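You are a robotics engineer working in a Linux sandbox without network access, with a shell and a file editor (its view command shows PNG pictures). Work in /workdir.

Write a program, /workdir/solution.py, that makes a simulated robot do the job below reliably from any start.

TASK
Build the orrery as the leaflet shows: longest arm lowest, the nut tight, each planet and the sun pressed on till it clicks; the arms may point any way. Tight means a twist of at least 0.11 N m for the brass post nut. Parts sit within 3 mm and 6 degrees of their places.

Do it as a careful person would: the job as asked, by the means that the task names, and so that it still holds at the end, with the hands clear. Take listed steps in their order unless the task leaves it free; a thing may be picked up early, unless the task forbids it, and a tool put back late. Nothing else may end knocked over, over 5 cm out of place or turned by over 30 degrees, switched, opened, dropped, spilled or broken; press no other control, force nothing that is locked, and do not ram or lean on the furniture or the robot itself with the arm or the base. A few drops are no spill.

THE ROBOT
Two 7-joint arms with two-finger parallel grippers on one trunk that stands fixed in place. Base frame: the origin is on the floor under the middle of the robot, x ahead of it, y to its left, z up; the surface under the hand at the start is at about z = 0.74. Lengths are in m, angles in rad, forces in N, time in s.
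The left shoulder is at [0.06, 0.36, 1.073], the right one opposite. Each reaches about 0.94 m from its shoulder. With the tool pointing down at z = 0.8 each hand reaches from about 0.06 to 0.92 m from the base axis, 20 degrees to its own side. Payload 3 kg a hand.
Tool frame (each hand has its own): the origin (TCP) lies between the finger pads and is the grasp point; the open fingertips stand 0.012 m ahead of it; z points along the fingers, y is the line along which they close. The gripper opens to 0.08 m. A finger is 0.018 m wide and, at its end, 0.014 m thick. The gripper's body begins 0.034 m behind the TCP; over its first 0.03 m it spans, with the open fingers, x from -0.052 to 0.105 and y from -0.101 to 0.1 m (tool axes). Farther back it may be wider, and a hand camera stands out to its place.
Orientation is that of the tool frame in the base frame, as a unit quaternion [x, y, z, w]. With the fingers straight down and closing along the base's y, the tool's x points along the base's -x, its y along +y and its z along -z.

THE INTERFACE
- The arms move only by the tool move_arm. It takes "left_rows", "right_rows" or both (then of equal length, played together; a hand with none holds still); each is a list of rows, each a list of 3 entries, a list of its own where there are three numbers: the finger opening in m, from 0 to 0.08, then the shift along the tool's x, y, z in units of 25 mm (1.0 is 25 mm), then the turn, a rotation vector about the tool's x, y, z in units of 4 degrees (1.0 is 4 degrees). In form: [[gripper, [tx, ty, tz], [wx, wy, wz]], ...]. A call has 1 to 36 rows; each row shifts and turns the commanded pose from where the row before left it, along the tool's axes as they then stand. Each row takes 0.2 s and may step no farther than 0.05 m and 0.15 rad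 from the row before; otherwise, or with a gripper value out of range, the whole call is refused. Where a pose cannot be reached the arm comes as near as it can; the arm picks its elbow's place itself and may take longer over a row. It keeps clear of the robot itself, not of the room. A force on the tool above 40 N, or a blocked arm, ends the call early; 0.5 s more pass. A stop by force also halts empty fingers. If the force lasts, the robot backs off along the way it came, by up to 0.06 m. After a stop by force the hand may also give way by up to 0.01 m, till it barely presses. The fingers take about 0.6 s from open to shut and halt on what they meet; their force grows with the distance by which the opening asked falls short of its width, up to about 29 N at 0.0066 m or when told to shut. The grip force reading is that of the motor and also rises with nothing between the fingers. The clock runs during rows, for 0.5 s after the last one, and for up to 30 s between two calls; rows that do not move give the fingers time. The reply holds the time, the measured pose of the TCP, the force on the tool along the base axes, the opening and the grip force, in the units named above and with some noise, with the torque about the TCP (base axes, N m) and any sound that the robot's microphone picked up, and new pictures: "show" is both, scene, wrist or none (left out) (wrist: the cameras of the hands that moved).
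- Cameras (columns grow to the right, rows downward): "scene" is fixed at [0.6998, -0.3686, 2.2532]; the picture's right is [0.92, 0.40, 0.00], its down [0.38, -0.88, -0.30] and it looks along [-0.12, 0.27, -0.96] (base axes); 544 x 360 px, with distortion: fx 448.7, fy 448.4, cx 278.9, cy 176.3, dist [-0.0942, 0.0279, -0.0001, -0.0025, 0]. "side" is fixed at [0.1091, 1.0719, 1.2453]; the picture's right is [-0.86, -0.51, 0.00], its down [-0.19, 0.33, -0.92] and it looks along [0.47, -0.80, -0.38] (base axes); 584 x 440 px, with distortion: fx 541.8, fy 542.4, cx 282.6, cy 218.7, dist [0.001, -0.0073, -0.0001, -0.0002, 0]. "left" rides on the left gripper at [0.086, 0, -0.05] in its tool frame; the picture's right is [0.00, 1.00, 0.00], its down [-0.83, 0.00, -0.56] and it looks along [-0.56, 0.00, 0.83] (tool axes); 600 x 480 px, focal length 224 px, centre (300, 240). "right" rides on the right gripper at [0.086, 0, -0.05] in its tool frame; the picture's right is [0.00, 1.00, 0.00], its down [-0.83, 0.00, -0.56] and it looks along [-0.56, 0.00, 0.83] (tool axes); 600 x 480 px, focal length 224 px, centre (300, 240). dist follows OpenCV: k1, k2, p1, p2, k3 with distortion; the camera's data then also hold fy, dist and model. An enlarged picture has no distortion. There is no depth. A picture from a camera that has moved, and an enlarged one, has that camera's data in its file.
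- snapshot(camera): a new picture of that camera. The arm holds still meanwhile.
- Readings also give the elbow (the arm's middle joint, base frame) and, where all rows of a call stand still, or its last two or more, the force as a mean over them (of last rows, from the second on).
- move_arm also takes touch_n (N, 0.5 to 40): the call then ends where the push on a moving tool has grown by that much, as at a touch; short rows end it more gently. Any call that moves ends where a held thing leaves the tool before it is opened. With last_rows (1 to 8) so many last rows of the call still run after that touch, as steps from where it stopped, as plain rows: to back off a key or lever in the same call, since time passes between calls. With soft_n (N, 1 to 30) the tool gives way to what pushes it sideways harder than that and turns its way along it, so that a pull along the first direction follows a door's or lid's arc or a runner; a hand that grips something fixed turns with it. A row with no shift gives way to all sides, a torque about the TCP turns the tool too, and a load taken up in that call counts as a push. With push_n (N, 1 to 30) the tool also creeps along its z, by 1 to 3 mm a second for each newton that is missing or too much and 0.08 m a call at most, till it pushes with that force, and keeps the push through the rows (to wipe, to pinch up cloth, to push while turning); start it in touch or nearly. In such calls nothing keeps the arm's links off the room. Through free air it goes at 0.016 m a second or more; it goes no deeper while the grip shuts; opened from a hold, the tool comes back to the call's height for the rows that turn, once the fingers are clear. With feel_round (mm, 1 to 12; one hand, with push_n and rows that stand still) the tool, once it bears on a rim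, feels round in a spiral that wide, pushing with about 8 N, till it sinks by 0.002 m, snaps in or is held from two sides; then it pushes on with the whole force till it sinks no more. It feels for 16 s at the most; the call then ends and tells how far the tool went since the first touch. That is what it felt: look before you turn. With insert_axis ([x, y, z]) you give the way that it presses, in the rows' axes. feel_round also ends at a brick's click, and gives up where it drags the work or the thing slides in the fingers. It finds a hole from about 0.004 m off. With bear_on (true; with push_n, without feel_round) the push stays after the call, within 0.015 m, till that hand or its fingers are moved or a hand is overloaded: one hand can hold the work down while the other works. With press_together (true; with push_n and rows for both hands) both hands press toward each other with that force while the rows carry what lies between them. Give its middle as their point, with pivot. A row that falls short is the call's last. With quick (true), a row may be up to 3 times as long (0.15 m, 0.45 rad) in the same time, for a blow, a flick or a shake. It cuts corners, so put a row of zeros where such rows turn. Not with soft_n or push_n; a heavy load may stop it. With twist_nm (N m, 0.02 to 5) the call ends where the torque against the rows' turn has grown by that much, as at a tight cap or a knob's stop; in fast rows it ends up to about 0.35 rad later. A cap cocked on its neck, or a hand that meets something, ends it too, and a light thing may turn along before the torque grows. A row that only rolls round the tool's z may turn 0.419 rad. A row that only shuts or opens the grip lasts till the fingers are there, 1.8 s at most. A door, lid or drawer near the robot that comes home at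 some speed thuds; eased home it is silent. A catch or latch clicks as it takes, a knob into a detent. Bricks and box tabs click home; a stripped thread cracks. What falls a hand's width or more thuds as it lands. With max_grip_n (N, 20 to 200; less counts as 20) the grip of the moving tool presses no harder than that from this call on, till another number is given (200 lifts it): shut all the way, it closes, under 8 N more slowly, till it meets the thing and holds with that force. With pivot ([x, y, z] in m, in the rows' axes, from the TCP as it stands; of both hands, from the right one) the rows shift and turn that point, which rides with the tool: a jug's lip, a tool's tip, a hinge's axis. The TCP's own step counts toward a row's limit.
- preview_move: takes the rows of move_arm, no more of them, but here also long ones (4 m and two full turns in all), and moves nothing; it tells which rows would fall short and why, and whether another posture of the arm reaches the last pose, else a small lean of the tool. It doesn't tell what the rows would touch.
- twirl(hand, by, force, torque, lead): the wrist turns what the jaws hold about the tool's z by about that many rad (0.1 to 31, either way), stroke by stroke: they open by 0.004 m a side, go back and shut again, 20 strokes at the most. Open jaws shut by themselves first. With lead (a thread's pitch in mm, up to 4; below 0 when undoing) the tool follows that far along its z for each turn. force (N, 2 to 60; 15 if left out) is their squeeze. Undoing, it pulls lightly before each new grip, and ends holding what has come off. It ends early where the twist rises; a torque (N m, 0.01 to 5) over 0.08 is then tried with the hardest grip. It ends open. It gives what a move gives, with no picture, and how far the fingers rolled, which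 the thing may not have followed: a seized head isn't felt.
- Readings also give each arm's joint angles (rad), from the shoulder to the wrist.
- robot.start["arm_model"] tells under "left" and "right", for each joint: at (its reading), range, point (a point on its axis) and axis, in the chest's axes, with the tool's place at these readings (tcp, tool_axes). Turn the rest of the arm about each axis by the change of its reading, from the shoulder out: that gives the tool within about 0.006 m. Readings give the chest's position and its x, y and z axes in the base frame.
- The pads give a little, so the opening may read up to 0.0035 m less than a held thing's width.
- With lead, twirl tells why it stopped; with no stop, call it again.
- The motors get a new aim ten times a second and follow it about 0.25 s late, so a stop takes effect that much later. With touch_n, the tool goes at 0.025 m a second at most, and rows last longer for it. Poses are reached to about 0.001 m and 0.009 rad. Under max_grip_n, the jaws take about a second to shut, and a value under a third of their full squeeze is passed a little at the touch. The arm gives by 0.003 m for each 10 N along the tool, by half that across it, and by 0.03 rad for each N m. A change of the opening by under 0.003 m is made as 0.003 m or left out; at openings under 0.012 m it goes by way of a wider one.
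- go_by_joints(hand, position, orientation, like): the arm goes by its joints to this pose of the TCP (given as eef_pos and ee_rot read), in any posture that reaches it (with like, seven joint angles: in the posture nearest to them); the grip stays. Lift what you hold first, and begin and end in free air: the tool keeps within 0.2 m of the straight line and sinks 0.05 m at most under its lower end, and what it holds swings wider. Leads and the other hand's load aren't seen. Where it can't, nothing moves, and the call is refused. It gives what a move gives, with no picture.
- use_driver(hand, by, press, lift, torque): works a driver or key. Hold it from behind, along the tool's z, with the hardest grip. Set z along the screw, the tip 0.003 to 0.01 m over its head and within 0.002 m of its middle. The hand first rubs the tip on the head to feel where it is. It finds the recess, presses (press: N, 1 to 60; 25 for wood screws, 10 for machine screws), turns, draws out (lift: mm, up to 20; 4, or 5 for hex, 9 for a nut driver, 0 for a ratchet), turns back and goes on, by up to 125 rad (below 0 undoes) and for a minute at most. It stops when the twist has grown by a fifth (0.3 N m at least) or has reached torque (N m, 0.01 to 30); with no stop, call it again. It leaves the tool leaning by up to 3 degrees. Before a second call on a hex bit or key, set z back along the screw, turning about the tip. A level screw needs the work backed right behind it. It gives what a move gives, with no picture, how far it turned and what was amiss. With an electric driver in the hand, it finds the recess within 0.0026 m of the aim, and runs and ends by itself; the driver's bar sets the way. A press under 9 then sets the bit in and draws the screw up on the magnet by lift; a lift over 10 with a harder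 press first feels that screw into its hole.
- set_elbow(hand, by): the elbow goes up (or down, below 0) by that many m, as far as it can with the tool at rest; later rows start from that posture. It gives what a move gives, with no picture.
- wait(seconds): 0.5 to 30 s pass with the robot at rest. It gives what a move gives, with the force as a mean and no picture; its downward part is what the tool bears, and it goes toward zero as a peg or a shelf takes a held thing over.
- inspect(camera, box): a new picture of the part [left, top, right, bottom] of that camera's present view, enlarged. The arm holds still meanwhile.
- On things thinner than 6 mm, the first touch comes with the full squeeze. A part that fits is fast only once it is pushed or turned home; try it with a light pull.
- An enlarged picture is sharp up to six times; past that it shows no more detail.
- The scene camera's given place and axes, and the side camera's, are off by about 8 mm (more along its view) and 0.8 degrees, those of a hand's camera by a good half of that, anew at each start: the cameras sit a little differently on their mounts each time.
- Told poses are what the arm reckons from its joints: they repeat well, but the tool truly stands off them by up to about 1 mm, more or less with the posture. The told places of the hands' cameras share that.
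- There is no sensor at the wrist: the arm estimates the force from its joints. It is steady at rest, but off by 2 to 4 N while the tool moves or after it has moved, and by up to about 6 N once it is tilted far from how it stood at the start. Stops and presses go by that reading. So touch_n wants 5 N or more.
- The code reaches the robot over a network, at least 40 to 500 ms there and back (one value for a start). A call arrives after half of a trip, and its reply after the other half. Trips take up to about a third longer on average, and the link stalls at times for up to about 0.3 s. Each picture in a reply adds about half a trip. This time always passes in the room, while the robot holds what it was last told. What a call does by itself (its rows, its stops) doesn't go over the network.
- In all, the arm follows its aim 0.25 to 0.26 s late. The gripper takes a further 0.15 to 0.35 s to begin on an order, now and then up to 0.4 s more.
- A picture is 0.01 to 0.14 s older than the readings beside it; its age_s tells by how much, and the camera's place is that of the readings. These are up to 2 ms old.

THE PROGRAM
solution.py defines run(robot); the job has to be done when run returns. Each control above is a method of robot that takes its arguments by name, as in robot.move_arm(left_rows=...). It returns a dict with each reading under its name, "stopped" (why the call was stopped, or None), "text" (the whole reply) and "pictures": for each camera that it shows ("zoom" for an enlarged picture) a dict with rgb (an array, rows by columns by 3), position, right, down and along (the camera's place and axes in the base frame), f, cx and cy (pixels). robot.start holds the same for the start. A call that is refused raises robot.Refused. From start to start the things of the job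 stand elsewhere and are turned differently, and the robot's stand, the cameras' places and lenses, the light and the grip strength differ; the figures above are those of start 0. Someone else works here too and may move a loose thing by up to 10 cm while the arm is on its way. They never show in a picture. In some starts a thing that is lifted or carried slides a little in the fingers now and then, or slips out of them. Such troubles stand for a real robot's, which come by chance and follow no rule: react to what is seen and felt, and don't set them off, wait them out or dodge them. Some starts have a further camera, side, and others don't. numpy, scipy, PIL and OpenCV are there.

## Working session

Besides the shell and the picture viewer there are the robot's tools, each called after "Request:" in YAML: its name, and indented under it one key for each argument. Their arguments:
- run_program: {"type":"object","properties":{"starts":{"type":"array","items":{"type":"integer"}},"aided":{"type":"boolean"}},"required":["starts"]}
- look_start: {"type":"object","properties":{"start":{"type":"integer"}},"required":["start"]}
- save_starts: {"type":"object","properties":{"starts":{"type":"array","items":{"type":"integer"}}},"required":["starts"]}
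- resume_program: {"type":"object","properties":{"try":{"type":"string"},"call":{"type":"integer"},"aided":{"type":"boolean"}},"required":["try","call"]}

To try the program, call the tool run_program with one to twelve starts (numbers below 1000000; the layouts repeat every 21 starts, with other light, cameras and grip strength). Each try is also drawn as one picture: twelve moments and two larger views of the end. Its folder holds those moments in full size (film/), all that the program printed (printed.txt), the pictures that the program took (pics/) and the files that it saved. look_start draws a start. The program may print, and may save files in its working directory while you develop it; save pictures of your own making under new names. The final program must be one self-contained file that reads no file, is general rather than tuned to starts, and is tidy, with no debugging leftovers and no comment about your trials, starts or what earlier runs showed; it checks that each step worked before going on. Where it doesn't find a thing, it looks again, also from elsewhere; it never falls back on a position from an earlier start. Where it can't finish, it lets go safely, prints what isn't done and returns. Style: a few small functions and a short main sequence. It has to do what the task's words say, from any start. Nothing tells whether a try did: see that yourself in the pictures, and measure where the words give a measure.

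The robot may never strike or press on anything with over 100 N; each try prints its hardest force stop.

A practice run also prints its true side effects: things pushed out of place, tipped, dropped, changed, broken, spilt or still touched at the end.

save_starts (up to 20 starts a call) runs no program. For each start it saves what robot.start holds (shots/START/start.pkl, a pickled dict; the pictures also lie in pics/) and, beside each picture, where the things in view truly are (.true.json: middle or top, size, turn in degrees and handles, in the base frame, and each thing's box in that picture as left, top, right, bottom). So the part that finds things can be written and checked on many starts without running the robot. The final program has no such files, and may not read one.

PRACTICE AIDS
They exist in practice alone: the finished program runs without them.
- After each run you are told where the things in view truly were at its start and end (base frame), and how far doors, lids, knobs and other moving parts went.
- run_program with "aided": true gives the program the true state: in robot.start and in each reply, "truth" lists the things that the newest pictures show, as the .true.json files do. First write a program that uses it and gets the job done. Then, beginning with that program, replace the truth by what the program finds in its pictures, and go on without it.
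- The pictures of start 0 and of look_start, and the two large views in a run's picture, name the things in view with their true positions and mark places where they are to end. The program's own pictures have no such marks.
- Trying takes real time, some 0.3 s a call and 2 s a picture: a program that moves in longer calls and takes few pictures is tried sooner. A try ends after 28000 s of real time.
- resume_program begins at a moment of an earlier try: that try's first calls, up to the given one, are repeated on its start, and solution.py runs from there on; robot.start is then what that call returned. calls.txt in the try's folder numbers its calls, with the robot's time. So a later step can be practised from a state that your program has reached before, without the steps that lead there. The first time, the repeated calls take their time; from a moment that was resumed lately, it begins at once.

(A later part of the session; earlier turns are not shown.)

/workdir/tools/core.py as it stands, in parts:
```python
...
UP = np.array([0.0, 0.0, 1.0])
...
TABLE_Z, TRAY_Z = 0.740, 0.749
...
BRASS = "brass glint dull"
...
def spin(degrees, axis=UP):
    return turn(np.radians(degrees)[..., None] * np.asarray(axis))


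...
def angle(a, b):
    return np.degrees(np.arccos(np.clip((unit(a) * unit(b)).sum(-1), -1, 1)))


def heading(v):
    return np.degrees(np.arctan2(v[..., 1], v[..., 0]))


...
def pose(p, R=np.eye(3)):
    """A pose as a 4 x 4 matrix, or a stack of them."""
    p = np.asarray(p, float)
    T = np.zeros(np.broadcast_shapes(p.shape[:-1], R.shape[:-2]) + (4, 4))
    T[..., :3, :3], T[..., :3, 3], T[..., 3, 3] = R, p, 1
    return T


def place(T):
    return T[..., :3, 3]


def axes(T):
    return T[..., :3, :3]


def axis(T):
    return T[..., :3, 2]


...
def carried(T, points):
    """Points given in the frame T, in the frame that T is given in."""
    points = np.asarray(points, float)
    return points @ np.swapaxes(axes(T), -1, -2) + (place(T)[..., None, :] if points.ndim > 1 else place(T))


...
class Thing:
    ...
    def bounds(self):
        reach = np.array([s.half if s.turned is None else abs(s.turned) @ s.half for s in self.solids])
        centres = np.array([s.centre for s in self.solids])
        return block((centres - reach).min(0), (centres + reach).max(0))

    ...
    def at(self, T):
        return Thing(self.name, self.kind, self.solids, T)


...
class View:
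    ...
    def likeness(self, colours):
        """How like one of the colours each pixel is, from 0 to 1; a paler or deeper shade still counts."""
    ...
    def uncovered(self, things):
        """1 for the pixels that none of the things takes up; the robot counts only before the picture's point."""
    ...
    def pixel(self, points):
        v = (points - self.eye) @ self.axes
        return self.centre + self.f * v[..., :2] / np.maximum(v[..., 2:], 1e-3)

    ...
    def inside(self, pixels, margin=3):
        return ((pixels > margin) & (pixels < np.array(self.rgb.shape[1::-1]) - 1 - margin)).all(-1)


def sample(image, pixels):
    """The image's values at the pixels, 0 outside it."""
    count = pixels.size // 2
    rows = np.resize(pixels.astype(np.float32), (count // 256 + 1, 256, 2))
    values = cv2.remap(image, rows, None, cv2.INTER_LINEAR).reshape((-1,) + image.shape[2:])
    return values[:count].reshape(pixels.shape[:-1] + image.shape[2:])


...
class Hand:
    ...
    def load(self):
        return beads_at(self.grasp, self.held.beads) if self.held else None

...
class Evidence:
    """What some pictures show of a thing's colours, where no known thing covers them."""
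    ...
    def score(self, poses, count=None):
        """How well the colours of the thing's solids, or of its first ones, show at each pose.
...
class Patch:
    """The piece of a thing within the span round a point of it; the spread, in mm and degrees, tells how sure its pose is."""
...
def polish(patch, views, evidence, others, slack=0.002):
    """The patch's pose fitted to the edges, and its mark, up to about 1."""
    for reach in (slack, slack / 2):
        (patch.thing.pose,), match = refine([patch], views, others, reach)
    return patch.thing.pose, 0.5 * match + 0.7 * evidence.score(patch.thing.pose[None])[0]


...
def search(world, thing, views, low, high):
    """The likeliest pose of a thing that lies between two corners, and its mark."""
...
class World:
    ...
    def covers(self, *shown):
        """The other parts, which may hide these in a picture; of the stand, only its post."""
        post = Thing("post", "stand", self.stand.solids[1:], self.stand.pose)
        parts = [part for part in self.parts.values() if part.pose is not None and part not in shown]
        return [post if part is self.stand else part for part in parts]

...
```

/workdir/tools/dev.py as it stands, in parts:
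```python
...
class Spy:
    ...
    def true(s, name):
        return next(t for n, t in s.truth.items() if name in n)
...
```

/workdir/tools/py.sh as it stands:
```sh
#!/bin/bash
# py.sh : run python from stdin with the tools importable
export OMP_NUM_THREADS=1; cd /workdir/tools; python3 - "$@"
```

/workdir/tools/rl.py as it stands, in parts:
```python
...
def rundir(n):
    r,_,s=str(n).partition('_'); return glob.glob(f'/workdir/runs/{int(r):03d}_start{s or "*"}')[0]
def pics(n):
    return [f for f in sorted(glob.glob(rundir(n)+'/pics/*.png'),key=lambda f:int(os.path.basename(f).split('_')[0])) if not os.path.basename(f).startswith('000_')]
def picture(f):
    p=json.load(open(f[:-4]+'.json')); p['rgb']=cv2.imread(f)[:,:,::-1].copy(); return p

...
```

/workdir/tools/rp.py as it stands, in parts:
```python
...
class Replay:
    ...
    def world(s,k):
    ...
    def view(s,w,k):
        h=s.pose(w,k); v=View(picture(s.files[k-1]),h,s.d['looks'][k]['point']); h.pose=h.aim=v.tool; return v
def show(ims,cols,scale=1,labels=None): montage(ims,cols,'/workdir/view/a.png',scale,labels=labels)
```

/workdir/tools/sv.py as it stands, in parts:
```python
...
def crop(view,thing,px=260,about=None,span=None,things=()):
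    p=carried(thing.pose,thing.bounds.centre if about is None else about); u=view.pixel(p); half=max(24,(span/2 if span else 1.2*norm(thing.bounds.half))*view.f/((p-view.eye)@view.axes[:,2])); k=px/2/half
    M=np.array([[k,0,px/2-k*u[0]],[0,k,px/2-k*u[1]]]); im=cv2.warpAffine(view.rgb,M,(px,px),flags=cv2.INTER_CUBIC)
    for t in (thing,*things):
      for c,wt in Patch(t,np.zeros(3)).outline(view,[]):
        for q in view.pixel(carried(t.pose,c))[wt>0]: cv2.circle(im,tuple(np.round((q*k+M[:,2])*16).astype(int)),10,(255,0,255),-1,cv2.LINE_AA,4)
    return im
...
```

```bash
cd /workdir
ls -la runs/056_start19/ | head -20; tail -c 600 runs/056_start19/printed.txt; echo; tail -3 runs/056_start19/calls.txt | cut -c1-300; for s in 10 11 14 15 16 17 18 20 42 45 49; do echo "== $s"; grep -h "Trying again\|NUDGED\|SOLO\|STOCK\|REFUSED" runs/056_start$s/printed.txt | cut -c1-130 | sed 's/^#[0-9]* //' | sort | uniq -c | sort -rn | head -9; done
```

```text
total 1668
drwxr-xr-x   4 agent agent    4096 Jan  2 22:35 .
drwxr-xr-x 102 agent agent    4096 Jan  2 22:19 ..
-rw-r--r--   1 agent agent    4670 Jan  1  1970 calls.txt
drwxr-xr-x   2 agent agent    4096 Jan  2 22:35 film
-rw-r--r--   1 agent agent 1540562 Jan  1  1970 film.png
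drwxr-xr-x   2 agent agent   12288 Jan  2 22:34 pics
-rw-r--r--   1 agent agent   13742 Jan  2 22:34 printed.txt
-rw-r--r--   1 agent agent  112149 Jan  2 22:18 solution.py
 t=420 L go_b  [0.9031, 0.3292, 0.8904] y-47 p22 F [1, -1, 2] w 0.0274  
#215 t=423 L move {'touch_n': 9} [0.9029, 0.3296, 0.8308] y-47 p22 F [0, 0, 2] w 0.0274  
#216 t=424 L move  [0.9029, 0.3296, 0.8306] y-47 p22 F [0, 0, 1] w 0.0104  
#217 t=428 L move {'touch_n': 12} [0.9033, 0.3292, 0.8904] y-47 p22 F [-1, -1, 1] w 0.0104  
#218 t=430 L go_b  [0.8331, 0.3288, 0.9005] y-47 p22 F [1, -1, 1] w 0.0104  
#219 t=433 L go_b  [0.4503, 0.1478, 0.9931] y180 p23 F [0, 1, 1] w 0.0104  
#220 t=436 R go_b  [0.5736, -0.0058, 0.9977] y75 p40 F [1, -1, -1] w 0.0211  
#221 pic89 left  
#222 pic90 right  

220 435.7 s go_by_joints
221 435.8 s inspect
222 435.9 s inspect
== 10
      1 Trying again: the fingers did not get the saturn.
      1 STOCK missing []
== 11
      1 Trying again: the mercury arm cannot be lined up.
      1 STOCK missing []
      1 SOLO
== 14
      4 REFUSED go_by_joints it found no way there; nothing moved
      1 Trying again: the nut has turned too far in the fingers.
      1 Trying again: the left camera finds no clear view of [0.698 0.084 0.881].
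      1 Trying again: the left camera finds no clear view of [0.697 0.084 0.881].
      1 Trying again: the left arm was stopped: stopped (left hand): the force on the tool passed its limit at 45 N (the readings are from
      1 Trying again: the fingers did not get the nut.
      1 STOCK missing []
== 15
      4 Trying again: the right hand finds no clear way to [0.455 0.176 0.816].
      2 Trying again: the jupiter did not click.
      1 Trying again: the mercury has turned too far in the fingers.
      1 Trying again: the mercury arm has left the fingers.
      1 Trying again: the jupiter arm has left the fingers.
      1 STOCK missing []
      1 SOLO
      1 REFUSED go_by_joints it found no way there; nothing moved
      1 NUDGED mars
== 16
      3 REFUSED go_by_joints it found no way there; nothing moved
      1 Trying again: the uranus arm cannot be lined up.
      1 STOCK missing []
      1 SOLO
== 17
      2 REFUSED go_by_joints it found no way there; nothing moved
      1 Trying again: the stand is not where it was.
      1 STOCK missing []
== 18
     12 REFUSED go_by_joints it found no way there; nothing moved
      3 Trying again: the right hand finds no clear way to [0.449 0.075 0.856].
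      2 Trying again: the right camera finds no clear view of [0.499 0.149 0.881].
      1 Trying again: the right hand finds no clear way to [0.451 0.073 0.865].
      1 Trying again: the right hand finds no clear way to [0.45  0.074 0.857].
      1 Trying again: the right hand finds no clear way to [0.449 0.075 0.865].
      1 Trying again: the right hand finds no clear way to [0.449 0.075 0.857].
      1 Trying again: the right hand finds no clear way to [0.449 0.074 0.865].
      1 Trying again: the right hand finds no clear way to [0.449 0.074 0.856].
== 20
      2 Trying again: the mars arm is nowhere to be seen.
      1 STOCK missing []
== 42
     14 REFUSED go_by_joints it found no way there; nothing moved
      1 Trying again: the right hand finds no clear way to [0.22  0.106 0.864].
      1 Trying again: the right arm does not go to [0.221 0.108 0.855].
      1 Trying again: the right arm does not go to [0.219 0.109 0.856].
      1 Trying again: the neptune has turned too far in the fingers.
      1 Trying again: the neptune did not click.
      1 STOCK missing []
== 45
      1 Trying again: the saturn did not click.
      1 STOCK missing []
      1 SOLO
== 49
     14 Trying again: no hand gets at the earth.
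      1 STOCK missing []
```

```bash
cd /workdir && ls runs/056_start19/pics | tail -4; tools/py.sh <<'E'
from rp import *
fs=[f for f in pics('56_19') if f.endswith('zoom.png')][-2:]
ims=[picture(f)['rgb'] for f in fs]; print([(picture(f)['f'],picture(f)['cx'],picture(f)['cy'],picture(f)['rgb'].shape) for f in fs])
R=Replay('56_20')
import re
last=[]
for l in open(rundir('56_20')+'/printed.txt'):
    m=re.match(r'#\d+ pic(\d+)',l)
    if m: last.append(int(m[1]))
    if l.startswith('close mars') or l.startswith('Trying') or l.startswith('STEP'): print(last[-1],l.strip()[:110])
show([cv2.resize(i,(600,480)) for i in ims],2)
E
```

```text
256_zoom.json
256_zoom.png
257_zoom.json
257_zoom.png
[(223.5, 300.0, 240.0, (480, 600, 3)), (1166.2, 284.3, 495.7, (480, 600, 3))]
28 STEP neptune arm at call 59
91 STEP uranus arm at call 214
112 STEP saturn arm at call 263
145 STEP jupiter arm at call 335
166 STEP mars arm at call 385
168 close mars arm False 0.44 [ 0.536 -0.358  0.746] 1
172 close mars arm False 0.46 [ 0.511 -0.355  0.738] 6
174 close mars arm False 0.43 [ 0.511 -0.355  0.738] 6
176 close mars arm False 0.41 [ 0.511 -0.355  0.738] 5
190 close mars arm False 0.45 [ 0.537 -0.356  0.76 ] 89
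192 close mars arm False 0.42 [ 0.537 -0.356  0.762] 88
194 close mars arm False 0.45 [ 0.537 -0.356  0.766] 88
224 Trying again: the mars arm is nowhere to be seen.
238 close mars arm False 0.43 [ 0.536 -0.355  0.756] 88
240 close mars arm False 0.45 [ 0.536 -0.354  0.756] 88
242 close mars arm False 0.44 [ 0.536 -0.354  0.756] 88
272 Trying again: the mars arm is nowhere to be seen.
286 close mars arm False 0.46 [ 0.536 -0.355  0.759] 88
288 close mars arm False 0.45 [ 0.536 -0.355  0.755] 88
290 close mars arm False 0.43 [ 0.536 -0.355  0.755] 88
```

View /workdir/view/a.png

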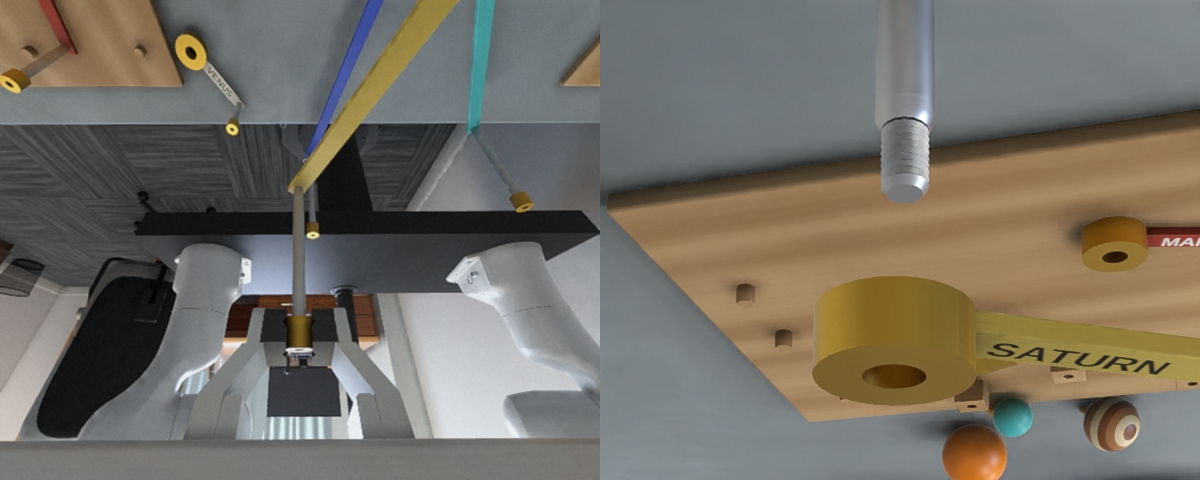

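```bash
cd /workdir && tools/py.sh <<'E'
from rp import *
import json
fs=[f for f in pics('56_19') if f.endswith('zoom.png')][-2:]; p=picture(fs[0])
v=np.array([p['right'],p['down'],p['along']])@(np.array([0.592,0.067,0.90])-p['position']); print('hub in own camera',v, 'pixel move for 4 mm',223.5*(v[1]/(v[2]-0.004)-v[1]/v[2]))
R=Replay('56_20'); w=R.world(179)
for n,p in w.parts.items():
    if p.pose is not None and not p.fitted: print(n,np.round(carried(p.pose,p.solids[0].centre),3),round(angle(axis(p.pose),UP)))
ims=[]
P=np.array([0.651,0.576,0.76])
for k in list(range(3,15))+list(range(177,189)):
    v=R.view(w,k); u=v.pixel(P)
    if v.inside(u,20):
        half=0.1*v.f/((P-v.eye)@v.axes[:,2]); kk=200/half; M=np.array([[kk,0,200-kk*u[0]],[0,kk,200-kk*u[1]]])
        m=v.uncovered([*v.blinds,*w.covers(w.parts['mars arm']),w.props[2]])
        ims.append(cv2.warpAffine((v.rgb*(0.5+0.5*m[...,None])).astype(np.uint8),M,(400,400),flags=cv2.INTER_CUBIC)); print(k,end=' ')
show(ims[:6],3)
E
```

```text
hub in own camera [ 0.0803 -0.1129  0.0251] pixel move for 4 mm -190.1077890062587
stand [0.64  0.095 0.75 ] 0
neptune [0.731 0.207 0.751] 63
uranus [0.624 0.253 0.752] 65
saturn [0.613 0.596 0.744] 141
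jupiter [0.782 0.511 0.756] 79
mars [ 0.493 -0.372  0.746] 73
earth arm [ 0.514 -0.27   0.753] 0
earth [0.469 0.624 0.752] 66
venus arm [0.693 0.448 0.756] 1
venus [ 0.565 -0.035  0.752] 78
mercury arm [ 0.688 -0.179  0.755] 1
mercury [0.561 0.279 0.749] 66
nut [0.638 0.456 0.761] 89
sun [ 0.701 -0.062  0.761] 0
ring [ 0.715 -0.303  0.761] 0
3 4 5 177 178 179 
```

View /workdir/view/a.png

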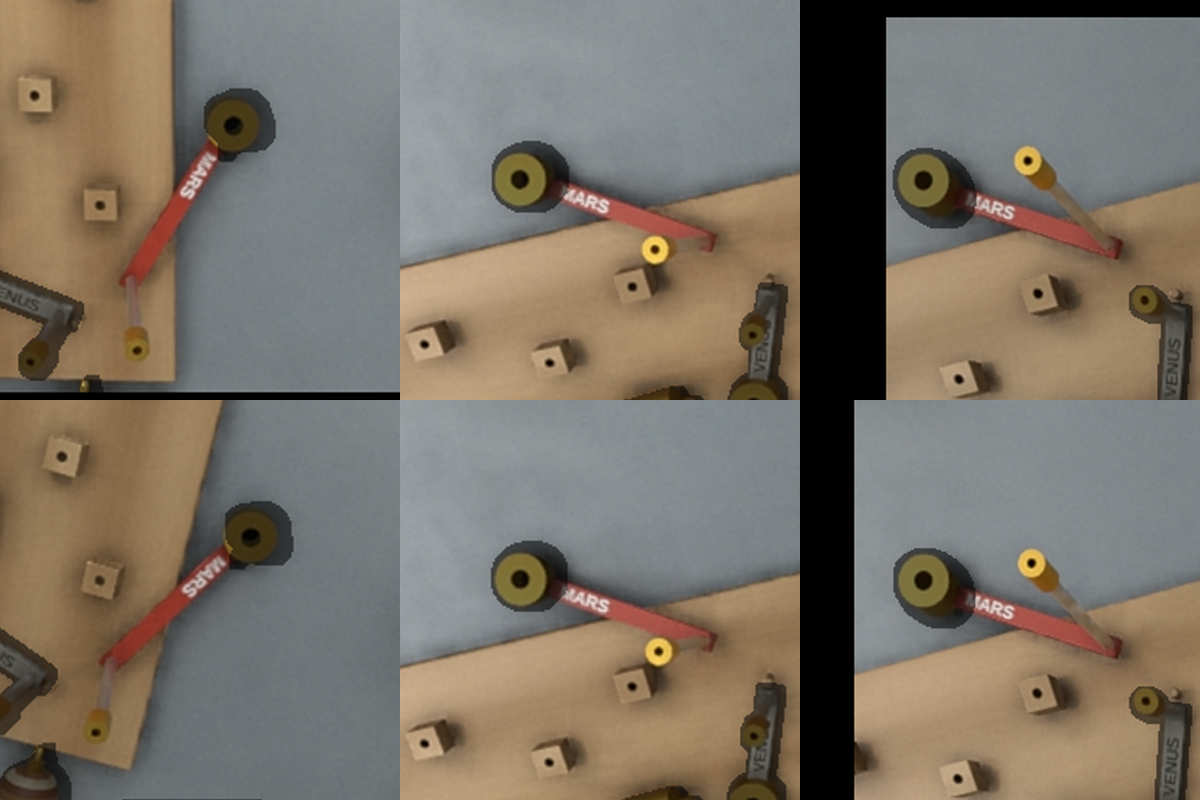

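```bash
cd /workdir
ls shots | tr '\n' ' '; ls shots/20/pics; python3 -c "
import json;d=json.load(open('shots/20/pics/000_scene.true.json'));print(type(d), (d if isinstance(d,list) else d['things'])[:2])"; tools/py.sh <<'E'
from rp import *
import core
R=Replay('56_20'); w=R.world(29)
ks=[k for k in range(3,29) if abs(R.d['looks'][k]['point'][2]-TABLE_Z)<1e-6]; print(ks)
views=[R.view(w,k) for k in ks]
for p in w.parts.values():
    if p is not w.stand: p.pose=None
pol=core.polish
def spy(patch,*a,**k):
    T0=patch.thing.pose; T,m=pol(patch,*a,**k)
    if patch.thing.name=='mars arm': print('   ',np.round(place(T0),3),round(heading(T0[:3,0])),'->',np.round(place(T),3),round(heading(T[:3,0])),round(angle(axis(T),UP)),'%.2f ev %.2f'%(m,a[1].score(T[None])[0]))
    return T,m
core.polish=spy
for part in sorted([p for p in w.parts.values() if p is not w.stand], key=lambda p: -norm(p.bounds.half) if p.kind != "nut" else -0.026):
    T, mark = search(w, part, views, w.corner + [-0.03, 0.01, 0], w.corner + [0.68, 1.35, 0]); part.pose=T; print(part.name,np.round(place(T),3),'%.2f'%mark)
arm=w.parts['mars arm']; ev=Evidence(arm,views,[]); T=pose([0.615,0.599,0.74],spin(-33)@spin(-5,[0,1,0])); T,m=pol(Patch(arm.at(T),np.zeros(3)),views,ev,[],0.004); print('true',place(T),m,ev.score(T[None]),[ev.score(T[None],c) for c in (1,2)])
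E
```

```text
0 1 10 11 12 13 14 15 16 17 18 19 2 3 4 5 6 7 8 9 [3, 4, 5, 6, 7, 8, 9, 10, 11, 12, 13, 14]
neptune arm [0.463 0.344 0.75 ] 0.87
uranus arm [ 0.471 -0.122  0.747] 0.89
saturn arm [0.724 0.385 0.753] 0.78
jupiter arm [ 0.81  -0.216  0.738] 0.85
    [ 0.537 -0.359  0.744] 98 -> [ 0.537 -0.359  0.748] 99 12 0.54 ev 0.47
    [ 0.536 -0.355  0.748] 106 -> [ 0.536 -0.358  0.752] 108 13 0.51 ev 0.44
    [ 0.535 -0.359  0.763] 121 -> [ 0.535 -0.359  0.762] 121 106 0.49 ev 0.50
    [ 0.545 -0.358  0.763] 56 -> [ 0.544 -0.358  0.765] 55 100 0.45 ev 0.50
    [ 0.542 -0.359  0.758] 54 -> [ 0.54  -0.36   0.759] 53 94 0.46 ev 0.49
    [ 0.536 -0.358  0.74 ] 98 -> [ 0.536 -0.358  0.746] 99 1 0.57 ev 0.50
    [ 0.54  -0.346  0.749] 110 -> [ 0.541 -0.347  0.749] 107 4 0.47 ev 0.46
    [ 0.535 -0.349  0.762] 122 -> [ 0.539 -0.353  0.767] 126 90 0.47 ev 0.46
    [ 0.531 -0.361  0.753] 120 -> [ 0.533 -0.361  0.759] 124 82 0.44 ev 0.41
    [ 0.545 -0.349  0.762] 56 -> [ 0.543 -0.352  0.76 ] 55 90 0.44 ev 0.48
    [0.607 0.588 0.753] -72 -> [0.605 0.593 0.752] -74 96 0.37 ev 0.43
mars arm [ 0.536 -0.358  0.746] 0.57
earth arm [ 0.514 -0.27   0.748] 0.71
venus arm [0.693 0.449 0.751] 0.86
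mercury arm [ 0.688 -0.179  0.749] 0.81
sun [0.497 0.19  0.76 ] 0.82
ring [ 0.715 -0.303  0.761] 0.90
jupiter [0.782 0.511 0.756] 0.70
saturn [0.613 0.596 0.744] 0.62
nut [0.623 0.455 0.761] 0.78
uranus [0.624 0.253 0.752] 0.84
neptune [0.487 0.039 0.751] 0.78
earth [0.469 0.624 0.752] 0.72
venus [ 0.565 -0.035  0.752] 0.83
mars [ 0.493 -0.372  0.746] 0.87
mercury [0.561 0.279 0.749] 0.63
true [0.6137 0.5966 0.7411] 0.5085171732219685 [0.4172] [array([0.656]), array([0.5372])]ls: cannot access 'shots/20/pics': No such file or directory
Traceback (most recent call last):
  File "<string>", line 2, in <module>
    import json;d=json.load(open('shots/20/pics/000_scene.true.json'));print(type(d), (d if isinstance(d,list) else d['things'])[:2])
                            ~~~~^^^^^^^^^^^^^^^^^^^^^^^^^^^^^^^^^^^^^
FileNotFoundError: [Errno 2] No such file or directory: 'shots/20/pics/000_scene.true.json'
```

```bash
cd /workdir; tools/py.sh <<'E'
from rp import *
R=Replay('56_20'); w=R.world(29); views=[R.view(w,k) for k in (3,4,5)]
arm=w.parts['mars arm']; ev=Evidence(arm,views,[]); best=[]
for yaw in range(-42,-24,3):
  for roll in (-8,0,8):
    T=pose([0.6137,0.5966,0.7411],spin(yaw)@spin(-5,[0,1,0])@spin(roll,[1,0,0])); T,m=polish(Patch(arm.at(T),np.zeros(3)),views,ev,[],0.004); best.append((m,T))
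m,T=max(best,key=lambda b:b[0]); print(m,place(T),heading(T[:3,0]),angle(axis(T),UP),[ev.score(T[None],c) for c in (1,2,3)]); arm.pose=T
for v in views:
    P=carried(T,np.linspace([.05,0,.004],[.09,0,.004],8)); print(np.round(np.median(sample(v.shades,v.pixel(P)),0),2),np.round(sample(v.likeness('red'),v.pixel(P)),2), 'socket',np.round(sample(v.shades,v.pixel(carried(T,[[.098,0,.07]]))),2),np.round(sample(v.likeness(BRASS),v.pixel(carried(T,[[.098,0,.07]]))),2))
print(w.left.cast,w.right.cast)
show([crop(v,arm,400) for v in views],3)
E
```

```text
0.7392352460975897 [0.6134 0.5934 0.744 ] -33.89743111097702 11.845041613839733 [array([0.6669]), array([0.5694]), array([0.5574])]
[ 1.02 -0.29 -0.52] [0.53 0.45 0.41 0.41 0.33 0.26 0.3  0.33] socket [[ 0.29 -0.87 -0.36]] [0.99]
[ 0.75 -0.15 -0.26] [0.69 0.73 0.74 0.75 0.8  0.77 0.74 0.01] socket [[ 0.33 -0.93 -0.29]] [0.77]
[ 0.76 -0.14 -0.18] [0.6  0.62 0.6  0.66 0.68 0.71 0.75 0.79] socket [[ 0.48 -1.41 -0.72]] [0.03]
[-0.0597  0.0203] [-0.0605  0.0175]
```

View /workdir/view/a.png

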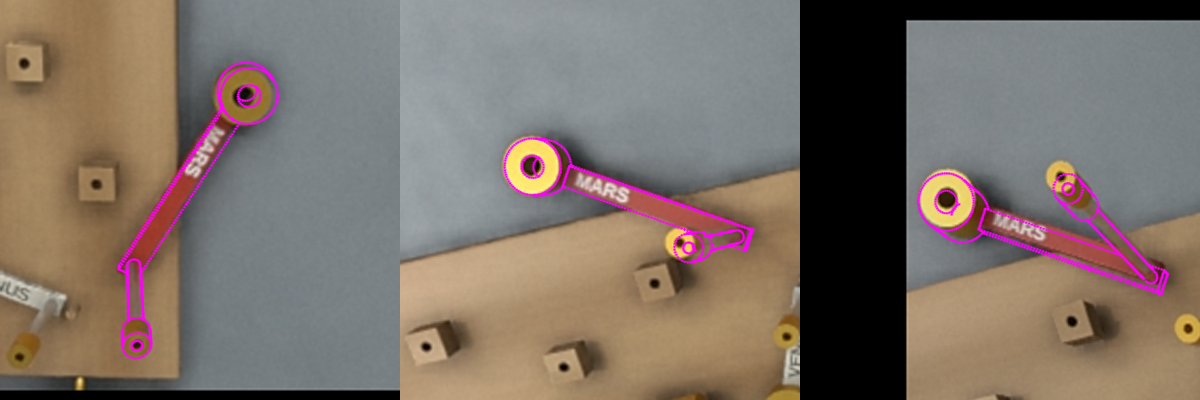

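```bash
cd /workdir && wc -l src/*.py
```

```text
   162 src/10_geometry.py
   205 src/15_things.py
   132 src/20_view.py
   282 src/30_hand.py
    63 src/40_calib.py
   262 src/45_finding.py
   258 src/50_world.py
   237 src/60_planning.py
   338 src/70_steps.py
    78 src/90_main.py
  2017 total
```

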